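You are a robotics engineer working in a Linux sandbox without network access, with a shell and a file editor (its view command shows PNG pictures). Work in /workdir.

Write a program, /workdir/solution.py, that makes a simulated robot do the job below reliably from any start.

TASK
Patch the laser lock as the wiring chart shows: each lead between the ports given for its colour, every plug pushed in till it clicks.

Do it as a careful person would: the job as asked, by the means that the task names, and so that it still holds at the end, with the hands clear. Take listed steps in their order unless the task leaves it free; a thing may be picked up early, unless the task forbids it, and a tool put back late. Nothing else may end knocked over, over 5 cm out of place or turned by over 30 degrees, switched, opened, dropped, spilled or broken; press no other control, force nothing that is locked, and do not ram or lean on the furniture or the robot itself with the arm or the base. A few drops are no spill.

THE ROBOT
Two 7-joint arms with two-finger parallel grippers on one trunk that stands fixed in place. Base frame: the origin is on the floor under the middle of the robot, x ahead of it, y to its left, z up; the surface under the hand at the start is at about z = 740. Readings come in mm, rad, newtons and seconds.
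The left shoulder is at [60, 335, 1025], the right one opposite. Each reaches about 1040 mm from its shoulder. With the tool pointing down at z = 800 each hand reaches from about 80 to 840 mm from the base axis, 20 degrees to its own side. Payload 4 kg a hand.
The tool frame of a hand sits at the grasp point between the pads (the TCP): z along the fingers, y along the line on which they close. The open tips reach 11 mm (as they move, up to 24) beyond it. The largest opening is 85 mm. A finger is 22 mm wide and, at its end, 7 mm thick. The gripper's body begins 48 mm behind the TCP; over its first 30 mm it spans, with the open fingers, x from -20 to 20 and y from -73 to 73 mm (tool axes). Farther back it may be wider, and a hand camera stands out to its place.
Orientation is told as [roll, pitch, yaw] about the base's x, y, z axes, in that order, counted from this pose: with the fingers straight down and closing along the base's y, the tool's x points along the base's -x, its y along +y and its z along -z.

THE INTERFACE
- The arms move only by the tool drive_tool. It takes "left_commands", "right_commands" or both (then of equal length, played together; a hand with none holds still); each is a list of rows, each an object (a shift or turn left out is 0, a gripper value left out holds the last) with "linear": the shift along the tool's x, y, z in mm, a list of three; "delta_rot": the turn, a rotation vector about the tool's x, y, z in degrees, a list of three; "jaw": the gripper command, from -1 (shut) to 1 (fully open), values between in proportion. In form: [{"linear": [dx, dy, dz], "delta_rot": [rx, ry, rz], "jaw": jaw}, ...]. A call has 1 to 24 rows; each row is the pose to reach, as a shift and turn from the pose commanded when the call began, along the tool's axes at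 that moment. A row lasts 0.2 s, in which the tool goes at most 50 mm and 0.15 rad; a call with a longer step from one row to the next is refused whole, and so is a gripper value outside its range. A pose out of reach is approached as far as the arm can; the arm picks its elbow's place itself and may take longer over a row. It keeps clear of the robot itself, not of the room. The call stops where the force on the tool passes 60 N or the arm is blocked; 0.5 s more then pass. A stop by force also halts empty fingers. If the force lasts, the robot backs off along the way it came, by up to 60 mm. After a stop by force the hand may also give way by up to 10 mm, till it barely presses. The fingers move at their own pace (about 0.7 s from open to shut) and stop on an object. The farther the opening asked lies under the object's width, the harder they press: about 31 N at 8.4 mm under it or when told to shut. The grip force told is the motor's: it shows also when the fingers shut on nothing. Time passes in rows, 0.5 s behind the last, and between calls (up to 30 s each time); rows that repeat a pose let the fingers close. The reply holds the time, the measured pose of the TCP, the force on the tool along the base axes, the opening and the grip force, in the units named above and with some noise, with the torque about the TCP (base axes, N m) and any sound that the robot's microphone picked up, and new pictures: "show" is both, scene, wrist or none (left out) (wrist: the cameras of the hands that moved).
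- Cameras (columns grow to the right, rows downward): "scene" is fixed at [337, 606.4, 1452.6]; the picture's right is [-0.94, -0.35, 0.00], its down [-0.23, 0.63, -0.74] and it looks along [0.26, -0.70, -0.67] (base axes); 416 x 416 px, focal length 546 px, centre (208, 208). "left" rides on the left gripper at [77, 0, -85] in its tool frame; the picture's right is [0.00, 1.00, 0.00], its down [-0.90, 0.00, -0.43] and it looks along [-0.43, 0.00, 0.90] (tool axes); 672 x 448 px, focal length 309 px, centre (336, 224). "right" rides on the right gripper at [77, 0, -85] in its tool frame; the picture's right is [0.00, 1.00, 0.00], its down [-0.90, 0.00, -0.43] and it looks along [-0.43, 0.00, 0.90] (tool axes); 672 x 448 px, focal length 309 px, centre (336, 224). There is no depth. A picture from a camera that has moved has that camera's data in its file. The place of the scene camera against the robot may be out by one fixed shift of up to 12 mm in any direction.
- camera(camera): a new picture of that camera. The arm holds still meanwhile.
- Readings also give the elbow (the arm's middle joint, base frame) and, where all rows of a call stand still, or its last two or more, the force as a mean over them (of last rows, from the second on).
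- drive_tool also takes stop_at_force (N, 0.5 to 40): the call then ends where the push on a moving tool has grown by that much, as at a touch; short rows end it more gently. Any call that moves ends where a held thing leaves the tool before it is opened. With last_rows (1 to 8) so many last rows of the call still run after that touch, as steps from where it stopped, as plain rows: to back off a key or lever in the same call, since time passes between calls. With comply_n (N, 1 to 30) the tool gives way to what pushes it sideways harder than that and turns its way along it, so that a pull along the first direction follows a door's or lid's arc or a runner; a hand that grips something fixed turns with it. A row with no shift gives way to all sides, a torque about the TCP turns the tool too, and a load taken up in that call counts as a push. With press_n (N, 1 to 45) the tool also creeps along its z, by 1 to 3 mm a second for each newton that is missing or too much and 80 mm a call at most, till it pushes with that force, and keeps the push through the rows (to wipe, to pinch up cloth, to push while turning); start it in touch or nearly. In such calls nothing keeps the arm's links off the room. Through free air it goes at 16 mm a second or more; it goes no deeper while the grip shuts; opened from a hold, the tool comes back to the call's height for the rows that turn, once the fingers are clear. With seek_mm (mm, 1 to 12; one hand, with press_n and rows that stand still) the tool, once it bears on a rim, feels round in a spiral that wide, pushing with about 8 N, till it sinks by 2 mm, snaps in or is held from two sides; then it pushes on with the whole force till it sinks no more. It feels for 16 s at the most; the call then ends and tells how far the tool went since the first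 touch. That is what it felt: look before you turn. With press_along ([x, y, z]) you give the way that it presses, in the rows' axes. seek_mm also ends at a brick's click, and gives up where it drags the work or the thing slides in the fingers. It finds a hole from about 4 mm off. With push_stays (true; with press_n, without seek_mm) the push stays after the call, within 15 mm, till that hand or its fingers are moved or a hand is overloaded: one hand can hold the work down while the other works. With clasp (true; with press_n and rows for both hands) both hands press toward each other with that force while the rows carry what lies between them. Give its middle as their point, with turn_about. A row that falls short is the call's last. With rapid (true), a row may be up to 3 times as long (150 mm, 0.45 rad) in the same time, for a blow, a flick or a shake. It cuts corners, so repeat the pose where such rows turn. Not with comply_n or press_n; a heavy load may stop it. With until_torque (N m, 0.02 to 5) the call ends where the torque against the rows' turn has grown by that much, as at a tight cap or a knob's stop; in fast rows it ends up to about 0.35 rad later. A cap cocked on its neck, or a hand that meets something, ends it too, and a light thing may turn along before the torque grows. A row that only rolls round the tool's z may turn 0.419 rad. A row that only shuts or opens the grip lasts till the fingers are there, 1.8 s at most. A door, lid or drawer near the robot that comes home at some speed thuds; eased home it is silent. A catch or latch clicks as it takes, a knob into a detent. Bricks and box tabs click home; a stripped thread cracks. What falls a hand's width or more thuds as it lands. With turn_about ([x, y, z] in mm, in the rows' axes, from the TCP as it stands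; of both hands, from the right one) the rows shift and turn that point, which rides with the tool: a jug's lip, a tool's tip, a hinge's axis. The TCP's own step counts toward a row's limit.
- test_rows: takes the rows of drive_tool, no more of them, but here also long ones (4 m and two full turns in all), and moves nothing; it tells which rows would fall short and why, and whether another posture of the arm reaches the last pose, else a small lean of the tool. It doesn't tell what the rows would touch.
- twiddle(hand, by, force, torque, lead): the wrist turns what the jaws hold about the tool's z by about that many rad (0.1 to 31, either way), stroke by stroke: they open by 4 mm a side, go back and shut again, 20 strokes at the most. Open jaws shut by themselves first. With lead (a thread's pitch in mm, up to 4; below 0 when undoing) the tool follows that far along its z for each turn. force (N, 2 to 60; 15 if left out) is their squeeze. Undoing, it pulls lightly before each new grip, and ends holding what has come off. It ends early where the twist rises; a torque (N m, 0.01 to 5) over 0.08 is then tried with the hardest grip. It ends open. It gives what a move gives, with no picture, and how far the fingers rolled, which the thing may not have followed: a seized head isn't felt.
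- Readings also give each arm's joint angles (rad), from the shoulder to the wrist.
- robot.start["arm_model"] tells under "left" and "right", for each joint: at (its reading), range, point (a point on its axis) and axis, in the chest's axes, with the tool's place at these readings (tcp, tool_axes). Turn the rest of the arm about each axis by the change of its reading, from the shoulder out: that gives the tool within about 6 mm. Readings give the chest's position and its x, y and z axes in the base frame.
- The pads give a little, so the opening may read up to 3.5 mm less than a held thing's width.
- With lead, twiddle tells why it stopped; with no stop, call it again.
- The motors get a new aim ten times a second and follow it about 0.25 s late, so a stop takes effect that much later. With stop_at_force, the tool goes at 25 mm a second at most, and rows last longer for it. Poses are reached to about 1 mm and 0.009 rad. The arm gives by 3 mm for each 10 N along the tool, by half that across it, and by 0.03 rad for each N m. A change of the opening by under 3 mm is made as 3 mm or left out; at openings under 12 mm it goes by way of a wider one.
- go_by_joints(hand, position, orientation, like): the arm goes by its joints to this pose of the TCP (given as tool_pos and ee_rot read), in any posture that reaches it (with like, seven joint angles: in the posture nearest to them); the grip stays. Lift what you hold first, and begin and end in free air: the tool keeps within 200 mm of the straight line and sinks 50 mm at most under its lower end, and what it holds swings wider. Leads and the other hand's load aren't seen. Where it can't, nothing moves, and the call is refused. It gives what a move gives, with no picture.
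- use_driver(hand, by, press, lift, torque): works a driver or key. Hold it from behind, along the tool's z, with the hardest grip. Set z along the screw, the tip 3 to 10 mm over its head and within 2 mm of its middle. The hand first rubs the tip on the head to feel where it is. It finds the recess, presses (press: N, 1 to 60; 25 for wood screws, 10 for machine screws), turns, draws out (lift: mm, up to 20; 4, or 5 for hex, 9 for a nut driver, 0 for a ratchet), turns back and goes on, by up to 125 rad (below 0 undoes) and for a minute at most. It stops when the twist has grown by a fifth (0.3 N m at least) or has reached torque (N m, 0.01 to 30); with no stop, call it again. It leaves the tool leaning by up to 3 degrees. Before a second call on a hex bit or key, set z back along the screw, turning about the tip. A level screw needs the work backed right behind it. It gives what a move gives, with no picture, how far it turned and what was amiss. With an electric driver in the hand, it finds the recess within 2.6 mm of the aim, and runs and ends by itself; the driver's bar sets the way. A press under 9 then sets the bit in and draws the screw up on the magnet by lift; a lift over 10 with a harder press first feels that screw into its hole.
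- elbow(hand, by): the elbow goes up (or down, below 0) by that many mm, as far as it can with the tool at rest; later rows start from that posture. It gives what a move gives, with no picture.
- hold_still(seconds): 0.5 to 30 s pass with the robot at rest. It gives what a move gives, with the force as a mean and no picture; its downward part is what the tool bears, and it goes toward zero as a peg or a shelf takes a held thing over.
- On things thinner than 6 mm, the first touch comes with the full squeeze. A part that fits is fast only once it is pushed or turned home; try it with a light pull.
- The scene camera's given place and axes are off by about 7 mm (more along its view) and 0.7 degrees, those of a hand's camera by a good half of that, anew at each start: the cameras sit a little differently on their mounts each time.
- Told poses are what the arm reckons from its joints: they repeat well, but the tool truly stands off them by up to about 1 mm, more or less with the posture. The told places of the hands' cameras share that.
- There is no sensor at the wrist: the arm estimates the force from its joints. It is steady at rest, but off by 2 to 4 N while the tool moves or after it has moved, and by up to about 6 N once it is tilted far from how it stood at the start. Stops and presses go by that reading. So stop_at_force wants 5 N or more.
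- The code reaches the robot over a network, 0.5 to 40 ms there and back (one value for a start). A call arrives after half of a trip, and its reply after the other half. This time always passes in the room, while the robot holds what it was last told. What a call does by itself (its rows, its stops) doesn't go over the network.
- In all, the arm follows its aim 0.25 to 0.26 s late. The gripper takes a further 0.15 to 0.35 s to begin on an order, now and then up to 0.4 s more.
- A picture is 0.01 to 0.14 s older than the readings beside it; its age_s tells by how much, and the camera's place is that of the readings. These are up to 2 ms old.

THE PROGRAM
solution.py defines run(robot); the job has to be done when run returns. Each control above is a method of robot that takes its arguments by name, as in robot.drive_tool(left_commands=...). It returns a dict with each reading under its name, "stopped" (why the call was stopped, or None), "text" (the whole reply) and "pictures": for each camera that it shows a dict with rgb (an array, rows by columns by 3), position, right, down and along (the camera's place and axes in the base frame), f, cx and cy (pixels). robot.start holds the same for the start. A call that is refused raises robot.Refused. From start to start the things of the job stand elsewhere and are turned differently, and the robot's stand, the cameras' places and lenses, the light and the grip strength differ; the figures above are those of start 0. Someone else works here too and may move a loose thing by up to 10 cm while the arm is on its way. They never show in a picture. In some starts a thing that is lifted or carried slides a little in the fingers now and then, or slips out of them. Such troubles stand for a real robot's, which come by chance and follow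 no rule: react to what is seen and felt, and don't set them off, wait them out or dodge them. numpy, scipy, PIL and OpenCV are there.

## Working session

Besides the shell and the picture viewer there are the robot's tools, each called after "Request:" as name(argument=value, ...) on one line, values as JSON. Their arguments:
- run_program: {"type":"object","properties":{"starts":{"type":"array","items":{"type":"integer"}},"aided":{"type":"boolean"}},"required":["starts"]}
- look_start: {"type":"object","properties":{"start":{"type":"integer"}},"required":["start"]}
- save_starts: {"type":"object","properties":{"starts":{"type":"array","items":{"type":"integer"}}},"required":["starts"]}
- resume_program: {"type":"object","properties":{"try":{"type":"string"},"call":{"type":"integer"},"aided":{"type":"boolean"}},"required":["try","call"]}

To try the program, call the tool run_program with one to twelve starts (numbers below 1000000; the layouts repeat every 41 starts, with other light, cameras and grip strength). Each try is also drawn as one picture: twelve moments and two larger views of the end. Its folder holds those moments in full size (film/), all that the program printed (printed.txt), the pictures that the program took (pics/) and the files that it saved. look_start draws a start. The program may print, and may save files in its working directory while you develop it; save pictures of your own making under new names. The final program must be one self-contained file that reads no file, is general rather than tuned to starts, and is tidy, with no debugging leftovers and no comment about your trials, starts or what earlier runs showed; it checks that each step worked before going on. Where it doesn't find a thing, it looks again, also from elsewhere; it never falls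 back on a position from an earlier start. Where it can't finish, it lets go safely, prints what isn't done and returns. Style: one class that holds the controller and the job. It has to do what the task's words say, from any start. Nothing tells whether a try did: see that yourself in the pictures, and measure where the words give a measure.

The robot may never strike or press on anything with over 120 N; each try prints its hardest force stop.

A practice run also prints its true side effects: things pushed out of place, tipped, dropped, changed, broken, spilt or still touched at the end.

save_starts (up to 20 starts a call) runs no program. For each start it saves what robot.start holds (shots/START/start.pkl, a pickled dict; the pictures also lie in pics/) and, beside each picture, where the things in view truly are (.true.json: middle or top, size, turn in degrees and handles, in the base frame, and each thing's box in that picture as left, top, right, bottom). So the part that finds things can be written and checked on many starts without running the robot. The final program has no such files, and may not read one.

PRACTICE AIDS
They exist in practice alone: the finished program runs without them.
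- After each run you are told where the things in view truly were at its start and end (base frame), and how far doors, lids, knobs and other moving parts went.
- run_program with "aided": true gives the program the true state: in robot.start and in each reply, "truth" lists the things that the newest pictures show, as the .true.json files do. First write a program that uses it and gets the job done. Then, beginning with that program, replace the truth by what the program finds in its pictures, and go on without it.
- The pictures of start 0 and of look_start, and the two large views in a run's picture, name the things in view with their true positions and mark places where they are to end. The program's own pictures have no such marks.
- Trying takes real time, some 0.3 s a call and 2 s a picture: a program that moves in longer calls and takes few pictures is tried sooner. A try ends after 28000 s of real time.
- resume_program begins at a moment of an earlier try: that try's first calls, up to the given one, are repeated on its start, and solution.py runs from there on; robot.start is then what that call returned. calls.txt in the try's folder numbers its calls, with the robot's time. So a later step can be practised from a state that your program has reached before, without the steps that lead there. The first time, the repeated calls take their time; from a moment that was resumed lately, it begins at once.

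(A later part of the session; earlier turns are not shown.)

Request:
run_program(starts=[40,80,82,83,84,85,86,87,88,89,90,91])

```text
start 40: the program ran to its end; ended at 418 s after 260 calls; force stops 0; side effects: none; picture: runs/042_start40/film.png
truly, at the start (base frame, mm): yellow patch lead middle [292.0, 92.0, 744.0]; yellow plug middle [404.0, 77.0, 746.0], turned -113.0 degrees; yellow plug middle [379.0, 17.0, 746.0], turned -114.0 degrees; blue patch lead middle [303.0, 176.0, 744.0]; blue plug middle [391.0, 248.0, 746.0], turned -67.0 degrees; blue plug middle [417.0, 185.0, 746.0], turned -69.0 degrees; green patch lead middle [245.0, -180.0, 743.0]; green plug middle [352.0, -141.0, 746.0], turned -81.0 degrees; green plug middle [355.0, -206.0, 746.0], turned -87.0 degrees; red patch lead middle [303.0, -101.0, 743.0]; red plug middle [401.0, -43.0, 746.0], turned -76.0 degrees; red plug middle [417.0, -107.0, 746.0], turned -76.0 degrees; lock chassis middle [580.0, -33.0, 790.0], turned -91.0 degrees; heat shield middle [490.0, 435.0, 797.0], turned -90.0 degrees; coil spacer middle [530.0, -387.0, 779.0], turned -90.0 degrees; steel nozzle middle [365.0, 410.0, 762.0], turned -90.0 degrees
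truly, at the end (base frame, mm): yellow patch lead middle [407.0, 41.0, 765.0]; yellow plug middle [499.0, 129.0, 781.0], turned -89.0 degrees; yellow plug middle [499.0, -9.0, 782.0], turned -90.0 degrees; blue patch lead middle [392.0, 69.0, 765.0]; blue plug middle [499.0, 83.0, 782.0], turned -91.0 degrees; blue plug middle [499.0, 38.0, 782.0], turned -92.0 degrees; green patch lead middle [391.0, -105.0, 762.0]; green plug middle [498.0, -55.0, 782.0], turned -90.0 degrees; green plug middle [497.0, -147.0, 782.0], turned -91.0 degrees; red patch lead middle [395.0, -122.0, 762.0]; red plug middle [497.0, -101.0, 782.0], turned -91.0 degrees; red plug middle [496.0, -192.0, 782.0], turned -92.0 degrees; heat shield middle [490.0, 435.0, 797.0], turned -90.0 degrees; coil spacer middle [530.0, -387.0, 779.0], turned -90.0 degrees; coil spacer middle [530.0, -435.0, 779.0], turned -90.0 degrees; coil spacer middle [530.0, -483.0, 779.0], turned -90.0 degrees

start 80: the program ran to its end; ended at 417 s after 262 calls; force stops 0; side effects: none; picture: runs/042_start80/film.png
truly, at the start (base frame, mm): yellow patch lead middle [378.0, 141.0, 744.0]; yellow plug middle [492.0, 133.0, 746.0], turned -111.0 degrees; yellow plug middle [468.0, 72.0, 746.0], turned -110.0 degrees; blue patch lead middle [349.0, 168.0, 743.0]; blue plug middle [432.0, 246.0, 746.0], turned -63.0 degrees; blue plug middle [462.0, 187.0, 747.0], turned -63.0 degrees; green patch lead middle [325.0, -87.0, 743.0]; green plug middle [439.0, -92.0, 746.0], turned -109.0 degrees; green plug middle [417.0, -154.0, 746.0], turned -109.0 degrees; red patch lead middle [405.0, -81.0, 744.0]; red plug middle [515.0, -49.0, 746.0], turned -91.0 degrees; red plug middle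 [514.0, -115.0, 746.0], turned -91.0 degrees; steel nozzle middle [465.0, 460.0, 762.0], turned -90.0 degrees; heat shield middle [590.0, 485.0, 797.0], turned -90.0 degrees; lock chassis middle [666.0, 35.0, 790.0], turned -90.0 degrees; nozzle gasket middle [445.0, 540.0, 759.0], turned -90.0 degrees
truly, at the end (base frame, mm): yellow patch lead middle [480.0, 129.0, 762.0]; yellow plug middle [585.0, 196.0, 782.0], turned -89.0 degrees; yellow plug middle [583.0, 58.0, 781.0], turned -91.0 degrees; blue patch lead middle [480.0, 145.0, 763.0]; blue plug middle [585.0, 150.0, 782.0], turned -91.0 degrees; blue plug middle [585.0, 104.0, 782.0], turned -91.0 degrees; green patch lead middle [477.0, -40.0, 763.0]; green plug middle [584.0, 12.0, 782.0], turned -90.0 degrees; green plug middle [583.0, -80.0, 782.0], turned -90.0 degrees; red patch lead middle [481.0, -57.0, 763.0]; red plug middle [583.0, -34.0, 782.0], turned -91.0 degrees; red plug middle [583.0, -125.0, 782.0], turned -91.0 degrees; heat shield middle [590.0, 485.0, 797.0], turned -90.0 degrees; trap coil middle [500.0, -379.0, 749.0], turned -86.0 degrees; coil spacer middle [630.0, -385.0, 779.0], turned -90.0 degrees; coil spacer middle [630.0, -433.0, 779.0], turned -90.0 degrees

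start 82: the program ran to its end; ended at 418 s after 262 calls; force stops 0; side effects: none; picture: runs/042_start82/film.png
truly, at the start (base frame, mm): yellow patch lead middle [331.0, 2.0, 743.0]; yellow plug middle [432.0, 56.0, 746.0], turned -79.0 degrees; yellow plug middle [445.0, -9.0, 746.0], turned -79.0 degrees; blue patch lead middle [349.0, 127.0, 743.0]; blue plug middle [458.0, 162.0, 746.0], turned -89.0 degrees; blue plug middle [460.0, 96.0, 746.0], turned -89.0 degrees; green patch lead middle [308.0, -259.0, 744.0]; green plug middle [401.0, -193.0, 746.0], turned -68.0 degrees; green plug middle [422.0, -255.0, 746.0], turned -71.0 degrees; red patch lead middle [349.0, -185.0, 743.0]; red plug middle [444.0, -116.0, 746.0], turned -70.0 degrees; red plug middle [460.0, -182.0, 746.0], turned -68.0 degrees; lock chassis middle [613.0, -58.0, 790.0], turned -90.0 degrees; heat shield middle [540.0, 385.0, 797.0], turned -90.0 degrees; steel nozzle middle [415.0, 360.0, 762.0], turned -90.0 degrees; coil spacer middle [580.0, -437.0, 779.0], turned -90.0 degrees
truly, at the end (base frame, mm): yellow patch lead middle [426.0, 32.0, 762.0]; yellow plug middle [531.0, -35.0, 782.0], turned -90.0 degrees; blue patch lead middle [423.0, 31.0, 763.0]; blue plug middle [530.0, 57.0, 782.0], turned -90.0 degrees; blue plug middle [531.0, 11.0, 782.0], turned -89.0 degrees; green patch lead middle [424.0, -127.0, 763.0]; green plug middle [530.0, -81.0, 782.0], turned -89.0 degrees; green plug middle [532.0, -173.0, 782.0], turned -90.0 degrees; red patch lead middle [424.0, -174.0, 761.0]; red plug middle [531.0, -127.0, 781.0], turned -90.0 degrees; red plug middle [531.0, -219.0, 781.0], turned -90.0 degrees; heat shield middle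 [540.0, 385.0, 797.0], turned -90.0 degrees; coil spacer middle [580.0, -437.0, 779.0], turned -90.0 degrees; trap coil middle [450.0, -479.0, 749.0], turned -86.0 degrees; coil spacer middle [580.0, -485.0, 779.0], turned -90.0 degrees; coil spacer middle [580.0, -533.0, 779.0], turned -90.0 degrees

start 83: the program ran to its end; ended at 418 s after 259 calls; force stops 0; side effects: none; picture: runs/042_start83/film.png
truly, at the start (base frame, mm): yellow patch lead middle [287.0, 80.0, 743.0]; yellow plug middle [392.0, 126.0, 746.0], turned -83.0 degrees; yellow plug middle [400.0, 61.0, 746.0], turned -83.0 degrees; blue patch lead middle [325.0, 190.0, 743.0]; blue plug middle [404.0, 272.0, 746.0], turned -61.0 degrees; blue plug middle [436.0, 214.0, 746.0], turned -61.0 degrees; green patch lead middle [323.0, -216.0, 743.0]; green plug middle [419.0, -155.0, 746.0], turned -75.0 degrees; green plug middle [437.0, -219.0, 746.0], turned -75.0 degrees; red patch lead middle [323.0, -26.0, 743.0]; red plug middle [438.0, -17.0, 746.0], turned -102.0 degrees; red plug middle [424.0, -81.0, 746.0], turned -102.0 degrees; lock chassis middle [576.0, 12.0, 790.0], turned -90.0 degrees; coil spacer middle [530.0, -387.0, 779.0], turned -90.0 degrees; coil spacer middle [530.0, -435.0, 779.0], turned -90.0 degrees; heat shield middle [490.0, 435.0, 797.0], turned -90.0 degrees
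truly, at the end (base frame, mm): yellow patch lead middle [389.0, 105.0, 761.0]; yellow plug middle [493.0, 173.0, 782.0], turned -89.0 degrees; yellow plug middle [494.0, 35.0, 782.0], turned -90.0 degrees; blue patch lead middle [386.0, 101.0, 764.0]; blue plug middle [494.0, 127.0, 782.0], turned -90.0 degrees; blue plug middle [493.0, 81.0, 782.0], turned -90.0 degrees; green patch lead middle [401.0, -50.0, 770.0]; green plug middle [494.0, -12.0, 782.0], turned -89.0 degrees; green plug middle [494.0, -103.0, 782.0], turned -92.0 degrees; red patch lead middle [391.0, -81.0, 763.0]; red plug middle [493.0, -57.0, 782.0], turned -91.0 degrees; red plug middle [494.0, -149.0, 782.0], turned -90.0 degrees; heat shield middle [490.0, 435.0, 797.0], turned -90.0 degrees; coil spacer middle [530.0, -387.0, 779.0], turned -90.0 degrees; coil spacer middle [530.0, -435.0, 779.0], turned -90.0 degrees; coil spacer middle [530.0, -483.0, 779.0], turned -90.0 degrees

start 84: the program ran to its end; ended at 450 s after 269 calls; force stops 0; side effects: none; picture: runs/042_start84/film.png
truly, at the start (base frame, mm): yellow patch lead middle [353.0, 84.0, 743.0]; yellow plug middle [464.0, 112.0, 746.0], turned -93.0 degrees; yellow plug middle [461.0, 46.0, 746.0], turned -93.0 degrees; blue patch lead middle [249.0, 162.0, 741.0]; blue plug middle [358.0, 196.0, 746.0], turned -90.0 degrees; blue plug middle [359.0, 130.0, 746.0], turned -90.0 degrees; green patch lead middle [300.0, -99.0, 743.0]; green plug middle [389.0, -27.0, 747.0], turned -67.0 degrees; green plug middle [414.0, -88.0, 746.0], turned -68.0 degrees; red patch lead middle [380.0, -20.0, 743.0]; red plug middle [492.0, 1.0, 746.0], turned -97.0 degrees; red plug middle [485.0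, -65.0, 746.0], turned -97.0 degrees; heat shield middle [540.0, 485.0, 797.0], turned -90.0 degrees; steel nozzle middle [415.0, 460.0, 762.0], turned -90.0 degrees; nozzle gasket middle [395.0, 540.0, 759.0], turned -90.0 degrees; gasket peg middle [395.0, 540.0, 751.0], turned -90.0 degrees
truly, at the end (base frame, mm): yellow patch lead middle [439.0, 123.0, 762.0]; yellow plug middle [544.0, 54.0, 782.0], turned -90.0 degrees; blue patch lead middle [436.0, 119.0, 764.0]; blue plug middle [542.0, 146.0, 782.0], turned -90.0 degrees; blue plug middle [543.0, 100.0, 782.0], turned -90.0 degrees; green patch lead middle [439.0, -56.0, 762.0]; green plug middle [543.0, 7.0, 782.0], turned -89.0 degrees; green plug middle [544.0, -85.0, 782.0], turned -89.0 degrees; red patch lead middle [438.0, -73.0, 763.0]; red plug middle [543.0, -38.0, 782.0], turned -90.0 degrees; red plug middle [544.0, -130.0, 782.0], turned -90.0 degrees; heat shield middle [540.0, 485.0, 797.0], turned -90.0 degrees; steel nozzle middle [415.0, 460.0, 762.0], turned -90.0 degrees; coil spacer middle [580.0, -385.0, 779.0], turned -90.0 degrees; trap coil middle [450.0, -379.0, 749.0], turned -86.0 degrees; coil spacer middle [580.0, -433.0, 779.0], turned -90.0 degrees

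start 85: the program ran to its end; ended at 427 s after 267 calls; force stops 0; side effects: none; picture: runs/042_start85/film.png
truly, at the start (base frame, mm): yellow patch lead middle [295.0, -6.0, 743.0]; yellow plug middle [367.0, 83.0, 746.0], turned -56.0 degrees; yellow plug middle [404.0, 28.0, 746.0], turned -56.0 degrees; blue patch lead middle [303.0, 177.0, 743.0]; blue plug middle [402.0, 235.0, 746.0], turned -76.0 degrees; blue plug middle [418.0, 171.0, 746.0], turned -76.0 degrees; green patch lead middle [248.0, -186.0, 743.0]; green plug middle [359.0, -177.0, 746.0], turned -101.0 degrees; green plug middle [352.0, -234.0, 746.0], turned -99.0 degrees; red patch lead middle [292.0, -111.0, 744.0]; red plug middle [394.0, -57.0, 746.0], turned -77.0 degrees; red plug middle [406.0, -120.0, 746.0], turned -80.0 degrees; heat shield middle [490.0, 435.0, 797.0], turned -90.0 degrees; coil spacer middle [530.0, -387.0, 779.0], turned -90.0 degrees; wiring chart middle [767.0, -139.0, 898.0], turned -90.0 degrees; lock chassis middle [567.0, 30.0, 790.0], turned -90.0 degrees
truly, at the end (base frame, mm): yellow patch lead middle [379.0, 122.0, 768.0]; yellow plug middle [485.0, 192.0, 782.0], turned -89.0 degrees; yellow plug middle [485.0, 54.0, 782.0], turned -90.0 degrees; blue patch lead middle [385.0, 111.0, 762.0]; blue plug middle [485.0, 145.0, 781.0], turned -88.0 degrees; blue plug middle [485.0, 100.0, 782.0], turned -91.0 degrees; green patch lead middle [378.0, -36.0, 763.0]; green plug middle [485.0, 8.0, 782.0], turned -90.0 degrees; green plug middle [484.0, -84.0, 782.0], turned -91.0 degrees; red patch lead middle [377.0, -83.0, 762.0]; red plug middle [483.0, -38.0, 781.0], turned -90.0 degrees; red plug middle [484.0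, -130.0, 782.0], turned -91.0 degrees; heat shield middle [490.0, 435.0, 797.0], turned -90.0 degrees; coil spacer middle [530.0, -387.0, 779.0], turned -90.0 degrees; coil spacer middle [530.0, -435.0, 779.0], turned -90.0 degrees; coil spacer middle [530.0, -483.0, 779.0], turned -90.0 degrees

start 86: the program ran to its end; ended at 491 s after 287 calls; force stops 0; side effects: none; picture: runs/042_start86/film.png
truly, at the start (base frame, mm): yellow patch lead middle [335.0, -39.0, 743.0]; yellow plug middle [446.0, -10.0, 746.0], turned -92.0 degrees; yellow plug middle [443.0, -76.0, 746.0], turned -92.0 degrees; blue patch lead middle [280.0, 33.0, 743.0]; blue plug middle [376.0, 93.0, 746.0], turned -75.0 degrees; blue plug middle [394.0, 30.0, 746.0], turned -75.0 degrees; green patch lead middle [458.0, -371.0, 743.0]; green plug middle [570.0, -347.0, 746.0], turned -95.0 degrees; green plug middle [564.0, -413.0, 746.0], turned -95.0 degrees; red patch lead middle [329.0, -213.0, 743.0]; red plug middle [427.0, -153.0, 746.0], turned -75.0 degrees; red plug middle [443.0, -217.0, 746.0], turned -75.0 degrees; coil spacer middle [580.0, -487.0, 779.0], turned -90.0 degrees; coil spacer middle [580.0, -535.0, 779.0], turned -90.0 degrees; trap coil middle [450.0, -530.0, 749.0], turned -86.0 degrees; lock chassis middle [623.0, -68.0, 790.0], turned -92.0 degrees
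truly, at the end (base frame, mm): yellow patch lead middle [439.0, 30.0, 764.0]; yellow plug middle [546.0, 95.0, 782.0], turned -92.0 degrees; yellow plug middle [541.0, -42.0, 782.0], turned -92.0 degrees; blue patch lead middle [439.0, 44.0, 762.0]; blue plug middle [545.0, 49.0, 782.0], turned -92.0 degrees; blue plug middle [543.0, 3.0, 782.0], turned -92.0 degrees; green patch lead middle [444.0, -122.0, 771.0]; green plug middle [540.0, -88.0, 782.0], turned 86.0 degrees; green plug middle [537.0, -180.0, 782.0], turned -92.0 degrees; red patch lead middle [431.0, -172.0, 760.0]; red plug middle [538.0, -135.0, 781.0], turned -92.0 degrees; red plug middle [535.0, -226.0, 781.0], turned -92.0 degrees; heat shield middle [540.0, 335.0, 797.0], turned -90.0 degrees; nozzle gasket middle [395.0, 390.0, 759.0], turned -90.0 degrees; steel nozzle middle [415.0, 310.0, 762.0], turned -90.0 degrees; gasket peg middle [395.0, 390.0, 751.0], turned -90.0 degrees

start 87: the program ran to its end; ended at 417 s after 256 calls; force stops 0; side effects: none; picture: runs/042_start87/film.png
truly, at the start (base frame, mm): yellow patch lead middle [300.0, 64.0, 743.0]; yellow plug middle [412.0, 85.0, 746.0], turned -96.0 degrees; yellow plug middle [405.0, 19.0, 746.0], turned -96.0 degrees; blue patch lead middle [321.0, 268.0, 743.0]; blue plug middle [430.0, 234.0, 746.0], turned -124.0 degrees; blue plug middle [394.0, 179.0, 746.0], turned -124.0 degrees; green patch lead middle [269.0, -249.0, 743.0]; green plug middle [354.0, -173.0, 746.0], turned -65.0 degrees; green plug middle [382.0, -233.0, 746.0], turned -65.0 degrees; red patch lead middle [271.0, -14.0, 743.0]; red plug middle [385.0, -23.0, 746.0], turned -112.0 degrees; red plug middle [360.0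, -85.0, 746.0], turned -112.0 degrees; heat shield middle [490.0, 435.0, 797.0], turned -90.0 degrees; steel nozzle middle [365.0, 410.0, 762.0], turned -90.0 degrees; lock chassis middle [564.0, -36.0, 790.0], turned -90.0 degrees; wiring chart middle [774.0, -17.0, 898.0], turned -90.0 degrees
truly, at the end (base frame, mm): yellow patch lead middle [378.0, 58.0, 762.0]; yellow plug middle [482.0, 125.0, 782.0], turned -90.0 degrees; yellow plug middle [482.0, -13.0, 782.0], turned -90.0 degrees; blue patch lead middle [374.0, 53.0, 763.0]; blue plug middle [481.0, 79.0, 782.0], turned -91.0 degrees; blue plug middle [481.0, 33.0, 782.0], turned -90.0 degrees; green patch lead middle [379.0, -126.0, 762.0]; green plug middle [482.0, -59.0, 782.0], turned -89.0 degrees; green plug middle [482.0, -151.0, 781.0], turned -89.0 degrees; red patch lead middle [375.0, -146.0, 763.0]; red plug middle [481.0, -105.0, 782.0], turned -90.0 degrees; red plug middle [482.0, -197.0, 782.0], turned -91.0 degrees; heat shield middle [490.0, 435.0, 797.0], turned -90.0 degrees; coil spacer middle [530.0, -387.0, 779.0], turned -90.0 degrees; coil spacer middle [530.0, -435.0, 779.0], turned -90.0 degrees; coil spacer middle [530.0, -483.0, 779.0], turned -90.0 degrees

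start 88: the program ran to its end; ended at 461 s after 279 calls; force stops 0; side effects: none; picture: runs/042_start88/film.png
truly, at the start (base frame, mm): yellow patch lead middle [329.0, 235.0, 744.0]; yellow plug middle [453.0, 199.0, 746.0], turned -119.0 degrees; yellow plug middle [386.0, 152.0, 746.0], turned -118.0 degrees; blue patch lead middle [312.0, 272.0, 744.0]; blue plug middle [411.0, 328.0, 746.0], turned -77.0 degrees; blue plug middle [426.0, 265.0, 747.0], turned -80.0 degrees; green patch lead middle [297.0, -48.0, 743.0]; green plug middle [410.0, -62.0, 746.0], turned -114.0 degrees; green plug middle [384.0, -123.0, 746.0], turned -114.0 degrees; red patch lead middle [331.0, 88.0, 743.0]; red plug middle [446.0, 95.0, 746.0], turned -103.0 degrees; red plug middle [431.0, 31.0, 746.0], turned -103.0 degrees; heat shield middle [540.0, 535.0, 797.0], turned -90.0 degrees; lock chassis middle [628.0, 95.0, 790.0], turned -90.0 degrees; steel nozzle middle [415.0, 510.0, 762.0], turned -90.0 degrees; coil spacer middle [580.0, -287.0, 779.0], turned -90.0 degrees
truly, at the end (base frame, mm): yellow patch lead middle [441.0, 185.0, 764.0]; yellow plug middle [546.0, 256.0, 782.0], turned -89.0 degrees; yellow plug middle [546.0, 118.0, 782.0], turned -90.0 degrees; blue patch lead middle [439.0, 193.0, 764.0]; blue plug middle [545.0, 210.0, 782.0], turned -90.0 degrees; blue plug middle [546.0, 164.0, 782.0], turned -90.0 degrees; green patch lead middle [443.0, 4.0, 762.0]; green plug middle [545.0, 71.0, 781.0], turned -89.0 degrees; green plug middle [546.0, -20.0, 782.0], turned -89.0 degrees; red patch lead middle [439.0, -15.0, 763.0]; red plug middle [546.0, 26.0, 782.0], turned -90.0 degrees; red plug middle [546.0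, -66.0, 782.0], turned -91.0 degrees; heat shield middle [540.0, 535.0, 797.0], turned -90.0 degrees; coil spacer middle [580.0, -383.0, 779.0], turned -90.0 degrees; coil spacer middle [580.0, -335.0, 779.0], turned -90.0 degrees; trap coil middle [450.0, -330.0, 749.0], turned -86.0 degrees

start 89: the program ran to its end; ended at 451 s after 270 calls; force stops 0; side effects: none; picture: runs/042_start89/film.png
truly, at the start (base frame, mm): yellow patch lead middle [313.0, 85.0, 744.0]; yellow plug middle [429.0, 93.0, 746.0], turned -101.0 degrees; yellow plug middle [412.0, 30.0, 747.0], turned -108.0 degrees; blue patch lead middle [323.0, 272.0, 743.0]; blue plug middle [437.0, 273.0, 746.0], turned -106.0 degrees; blue plug middle [419.0, 210.0, 746.0], turned -106.0 degrees; green patch lead middle [349.0, -322.0, 743.0]; green plug middle [436.0, -247.0, 746.0], turned -66.0 degrees; green plug middle [463.0, -308.0, 746.0], turned -66.0 degrees; red patch lead middle [331.0, 12.0, 743.0]; red plug middle [436.0, -33.0, 746.0], turned -131.0 degrees; red plug middle [394.0, -84.0, 746.0], turned -130.0 degrees; coil spacer middle [530.0, -387.0, 779.0], turned -90.0 degrees; coil spacer middle [530.0, -435.0, 779.0], turned -90.0 degrees; heat shield middle [490.0, 435.0, 797.0], turned -90.0 degrees; lock chassis middle [576.0, -5.0, 790.0], turned -91.0 degrees
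truly, at the end (base frame, mm): yellow patch lead middle [390.0, 87.0, 762.0]; yellow plug middle [494.0, 19.0, 782.0], turned -91.0 degrees; blue patch lead middle [387.0, 88.0, 763.0]; blue plug middle [495.0, 111.0, 782.0], turned -91.0 degrees; blue plug middle [494.0, 65.0, 782.0], turned -91.0 degrees; green patch lead middle [386.0, -70.0, 762.0]; green plug middle [493.0, -27.0, 782.0], turned -91.0 degrees; green plug middle [491.0, -119.0, 782.0], turned -91.0 degrees; red patch lead middle [385.0, -121.0, 761.0]; red plug middle [493.0, -73.0, 781.0], turned -91.0 degrees; red plug middle [491.0, -165.0, 781.0], turned -91.0 degrees; heat shield middle [490.0, 435.0, 797.0], turned -90.0 degrees; coil spacer middle [530.0, -387.0, 779.0], turned -90.0 degrees; coil spacer middle [530.0, -435.0, 779.0], turned -90.0 degrees; coil spacer middle [530.0, -483.0, 779.0], turned -90.0 degrees; steel nozzle middle [365.0, 410.0, 762.0], turned -90.0 degrees

start 90: the program ran to its end; ended at 430 s after 260 calls; force stops 0; side effects: none; picture: runs/042_start90/film.png
truly, at the start (base frame, mm): yellow patch lead middle [343.0, -11.0, 743.0]; yellow plug middle [444.0, 43.0, 746.0], turned -78.0 degrees; yellow plug middle [457.0, -21.0, 746.0], turned -78.0 degrees; blue patch lead middle [458.0, 275.0, 743.0]; blue plug middle [572.0, 273.0, 746.0], turned -107.0 degrees; blue plug middle [552.0, 210.0, 746.0], turned -107.0 degrees; green patch lead middle [369.0, -330.0, 743.0]; green plug middle [460.0, -261.0, 746.0], turned -70.0 degrees; green plug middle [483.0, -323.0, 746.0], turned -70.0 degrees; red patch lead middle [358.0, -183.0, 743.0]; red plug middle [458.0, -128.0, 746.0], turned -78.0 degrees; red plug middle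 [472.0, -193.0, 746.0], turned -78.0 degrees; lock chassis middle [625.0, -109.0, 790.0], turned -92.0 degrees; heat shield middle [540.0, 385.0, 797.0], turned -90.0 degrees; steel nozzle middle [415.0, 360.0, 762.0], turned -90.0 degrees; coil spacer middle [580.0, -437.0, 779.0], turned -90.0 degrees
truly, at the end (base frame, mm): yellow patch lead middle [442.0, -8.0, 761.0]; yellow plug middle [549.0, 54.0, 781.0], turned -91.0 degrees; yellow plug middle [544.0, -83.0, 782.0], turned -92.0 degrees; blue patch lead middle [439.0, -10.0, 764.0]; blue plug middle [547.0, 9.0, 783.0], turned -92.0 degrees; blue plug middle [545.0, -37.0, 782.0], turned -93.0 degrees; green patch lead middle [447.0, -175.0, 767.0]; green plug middle [542.0, -130.0, 782.0], turned -91.0 degrees; green plug middle [539.0, -220.0, 782.0], turned -95.0 degrees; red patch lead middle [434.0, -208.0, 761.0]; red plug middle [541.0, -175.0, 782.0], turned -93.0 degrees; red plug middle [537.0, -267.0, 782.0], turned -93.0 degrees; heat shield middle [540.0, 385.0, 797.0], turned -90.0 degrees; steel nozzle middle [415.0, 360.0, 762.0], turned -90.0 degrees; nozzle gasket middle [395.0, 440.0, 759.0], turned -90.0 degrees; coil spacer middle [580.0, -437.0, 779.0], turned -90.0 degrees

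start 91: the program ran to its end; ended at 498 s after 315 calls; force stops 0; side effects: none; picture: runs/042_start91/film.png
truly, at the start (base frame, mm): yellow patch lead middle [321.0, 127.0, 743.0]; yellow plug middle [432.0, 99.0, 746.0], turned -116.0 degrees; yellow plug middle [399.0, 43.0, 746.0], turned -121.0 degrees; blue patch lead middle [281.0, 216.0, 744.0]; blue plug middle [396.0, 226.0, 746.0], turned -100.0 degrees; blue plug middle [382.0, 169.0, 746.0], turned -101.0 degrees; green patch lead middle [264.0, -250.0, 743.0]; green plug middle [348.0, -172.0, 746.0], turned -64.0 degrees; green plug middle [377.0, -231.0, 746.0], turned -64.0 degrees; red patch lead middle [291.0, -16.0, 743.0]; red plug middle [401.0, -49.0, 746.0], turned -124.0 degrees; red plug middle [364.0, -104.0, 746.0], turned -124.0 degrees; lock chassis middle [570.0, 6.0, 790.0], turned -91.0 degrees; heat shield middle [490.0, 435.0, 797.0], turned -90.0 degrees; steel nozzle middle [365.0, 410.0, 762.0], turned -90.0 degrees; coil spacer middle [530.0, -387.0, 779.0], turned -90.0 degrees
truly, at the end (base frame, mm): yellow patch lead middle [383.0, 101.0, 763.0]; yellow plug middle [489.0, 167.0, 781.0], turned -90.0 degrees; yellow plug middle [488.0, 30.0, 781.0], turned -91.0 degrees; blue patch lead middle [382.0, 103.0, 761.0]; blue plug middle [489.0, 122.0, 782.0], turned -91.0 degrees; blue plug middle [489.0, 76.0, 782.0], turned -91.0 degrees; green patch lead middle [380.0, -59.0, 762.0]; green plug middle [488.0, -16.0, 782.0], turned -90.0 degrees; green plug middle [486.0, -108.0, 782.0], turned -91.0 degrees; red patch lead middle [380.0, -114.0, 761.0]; red plug middle [487.0, -62.0, 782.0], turned -91.0 degrees; red plug middle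 [486.0, -154.0, 781.0], turned -90.0 degrees; heat shield middle [490.0, 435.0, 797.0], turned -90.0 degrees; coil spacer middle [530.0, -387.0, 779.0], turned -90.0 degrees; coil spacer middle [530.0, -435.0, 779.0], turned -90.0 degrees; coil spacer middle [530.0, -483.0, 779.0], turned -90.0 degrees
```

```bash
cd /workdir; cmp solution.py src/main.py && echo "solution.py is the plain source"; for d in runs/042_*; do echo "$d: printed [$(cat $d/printed.txt | tr '\n' '|')] pics $(ls $d/pics/*.png | wc -l)"; done; head -5 runs/042_start91/calls.txt | cut -c1-250; for d in runs/042_*; do echo "$d snaps $(grep -c -i snap $d/calls.txt) thuds $(grep -c -i thud $d/calls.txt) stops $(grep -c -i stop $d/calls.txt)"; done
python3 - <<'E'
import glob,cv2,numpy as np
rows=[]
for s in (82,84,89):
    F=sorted(glob.glob(f'/workdir/runs/042_start{s}/pics/*.png'),key=lambda f:int(f.split('/')[-1].split('_')[0]))
    rows.append(np.hstack([cv2.imread(f)[::-1,::-1] for f in F[-2:]]))
cv2.imwrite('/tmp/a.png',np.vstack(rows))
E
```

```text
solution.py is the plain source
runs/042_start40: printed [] pics 65
runs/042_start80: printed [] pics 65
runs/042_start82: printed [] pics 65
runs/042_start83: printed [] pics 65
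runs/042_start84: printed [] pics 66
runs/042_start85: printed [] pics 65
runs/042_start86: printed [] pics 73
runs/042_start87: printed [] pics 65
runs/042_start88: printed [] pics 71
runs/042_start89: printed [] pics 68
runs/042_start90: printed [] pics 65
runs/042_start91: printed [] pics 76
1 2.7 s go_by_joints
2 5.8 s go_by_joints
3 9.1 s drive_tool
4 9.2 s camera
5 11.2 s drive_tool
runs/042_start40 snaps 0 thuds 0 stops 0
runs/042_start80 snaps 0 thuds 0 stops 0
runs/042_start82 snaps 0 thuds 0 stops 0
runs/042_start83 snaps 0 thuds 0 stops 0
runs/042_start84 snaps 0 thuds 0 stops 0
runs/042_start85 snaps 0 thuds 0 stops 0
runs/042_start86 snaps 0 thuds 0 stops 0
runs/042_start87 snaps 0 thuds 0 stops 0
runs/042_start88 snaps 0 thuds 0 stops 0
runs/042_start89 snaps 0 thuds 0 stops 0
runs/042_start90 snaps 0 thuds 0 stops 0
runs/042_start91 snaps 0 thuds 0 stops 0
```

View /tmp/a.png

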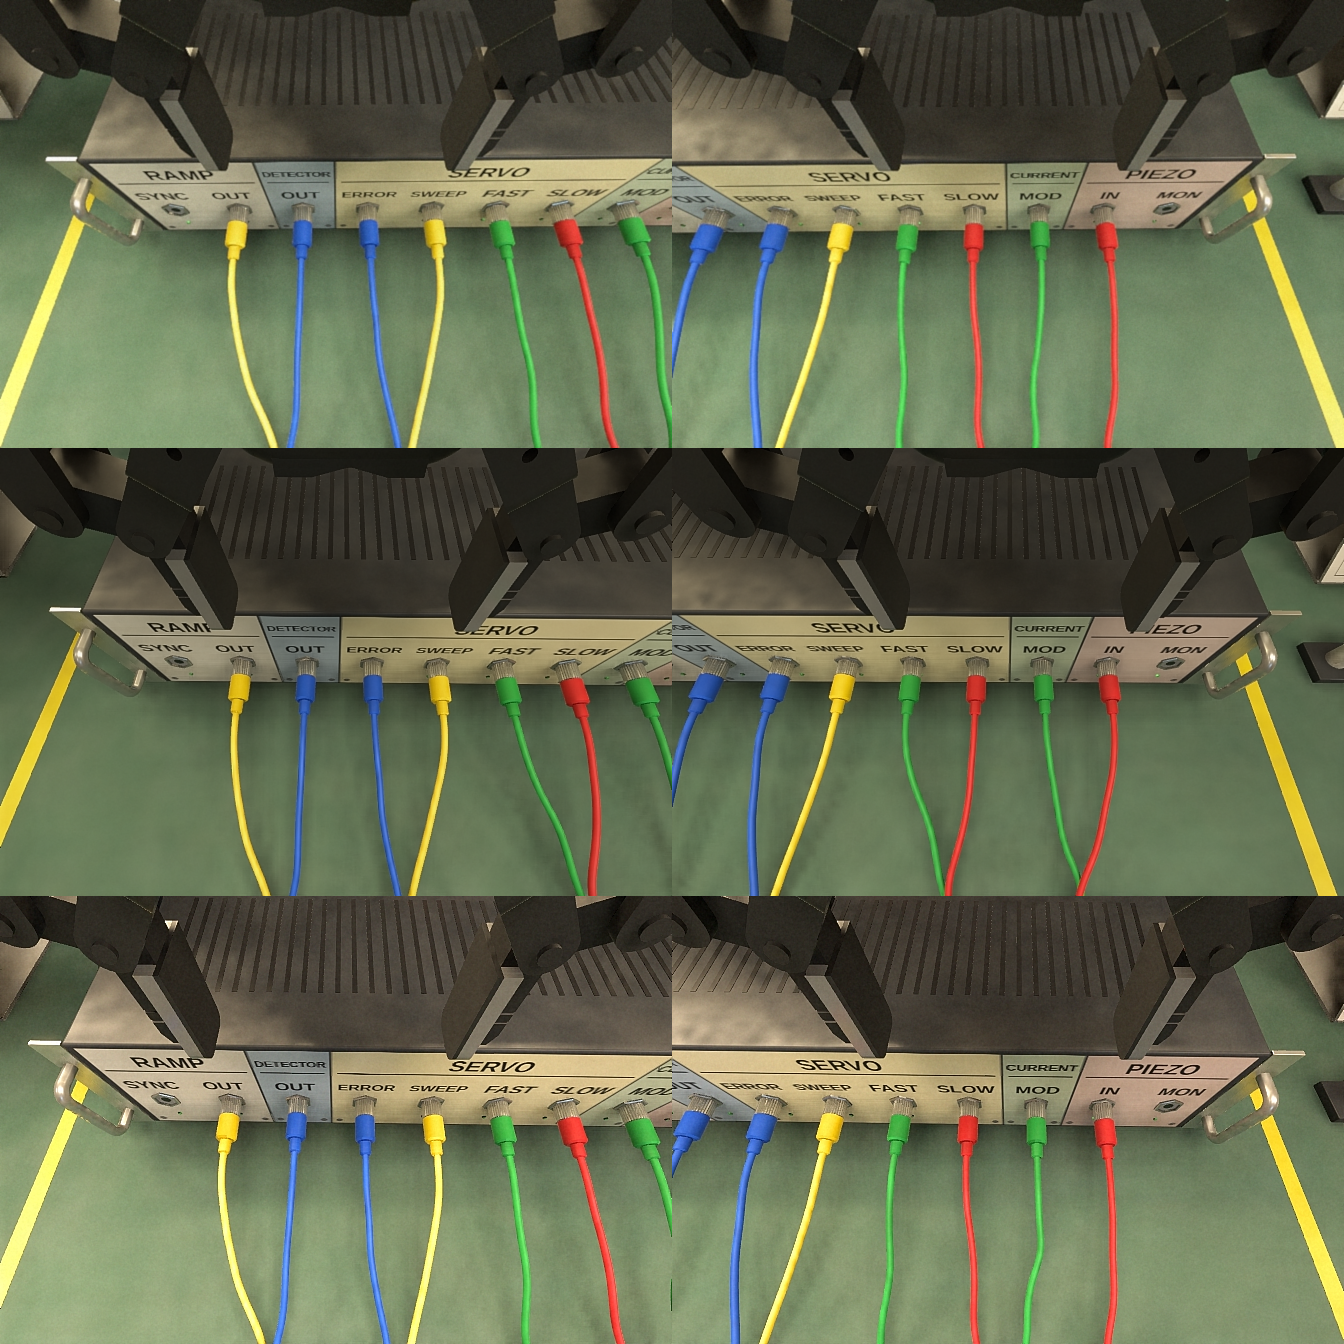

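View /workdir/runs/042_start91/film.png

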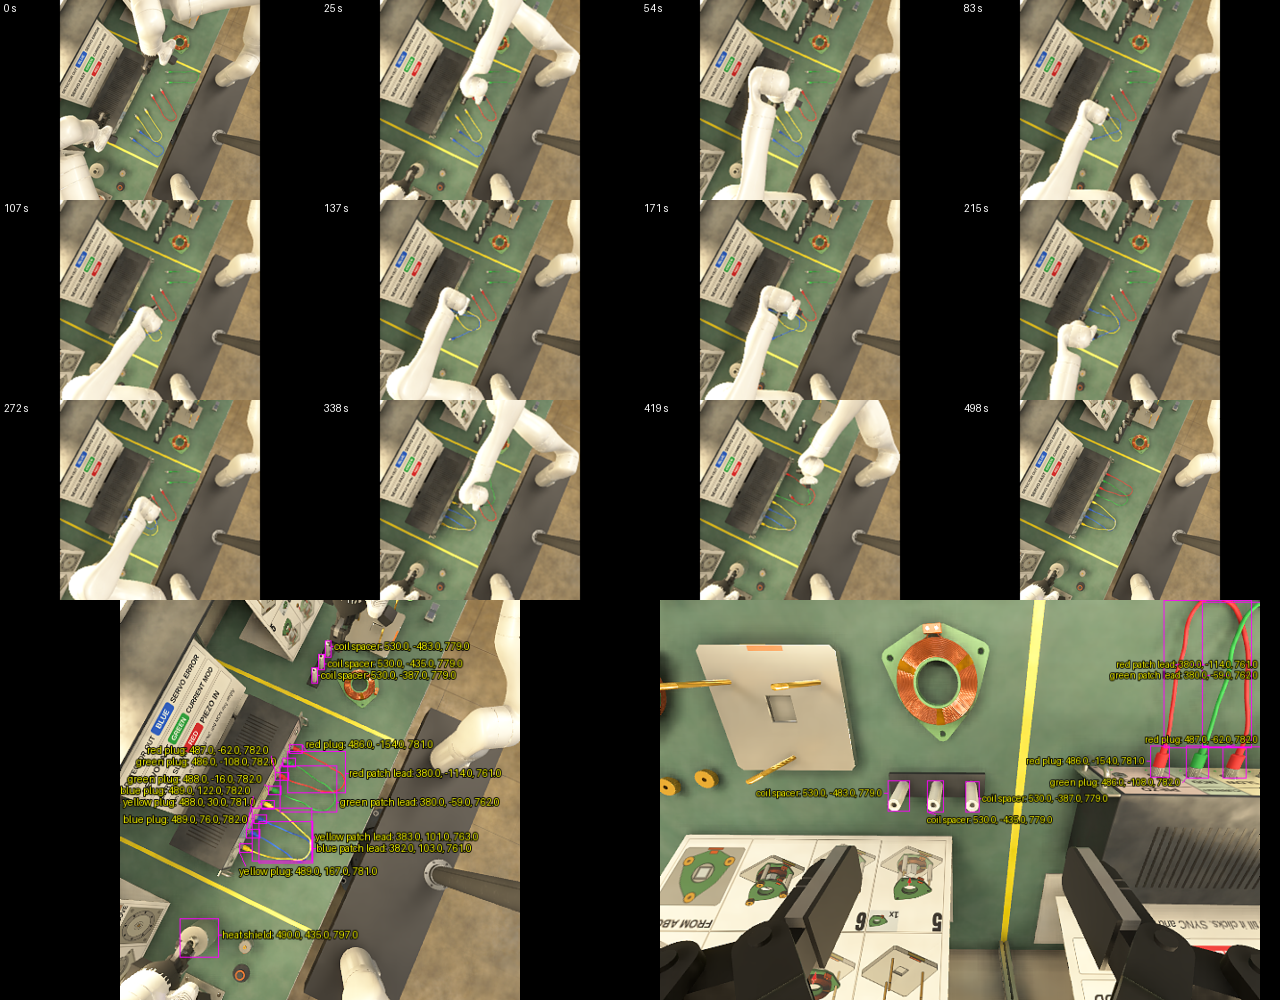

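```bash
cd /workdir; cat > /tmp/m.py <<'E'
import glob,cv2,sys,numpy as np
def sheet(s,a,b,out,cols=6):
    F=sorted(glob.glob(f'/workdir/runs/042_start{s}/pics/*.png'),key=lambda f:int(f.split('/')[-1].split('_')[0]))
    ims=[]
    for i,f in list(enumerate(F))[a:b]:
        im=cv2.resize(cv2.imread(f)[::-1,::-1][:,112:560],(256,256),interpolation=cv2.INTER_AREA)
        cv2.putText(im,f'{s}:{i}',(4,18),0,0.6,(255,0,255),2); ims.append(im)
    while len(ims)%cols: ims.append(ims[0]*0)
    cv2.imwrite(out,np.vstack([np.hstack(ims[i:i+cols]) for i in range(0,len(ims),cols)]))
sheet(91,15,51,'/tmp/s91.png'); sheet(86,37,73,'/tmp/s86.png'); sheet(88,15,71,'/tmp/s88.png',8); sheet(89,15,68,'/tmp/s89.png',8)
E
python3 /tmp/m.py
```

```text
(no output)
```

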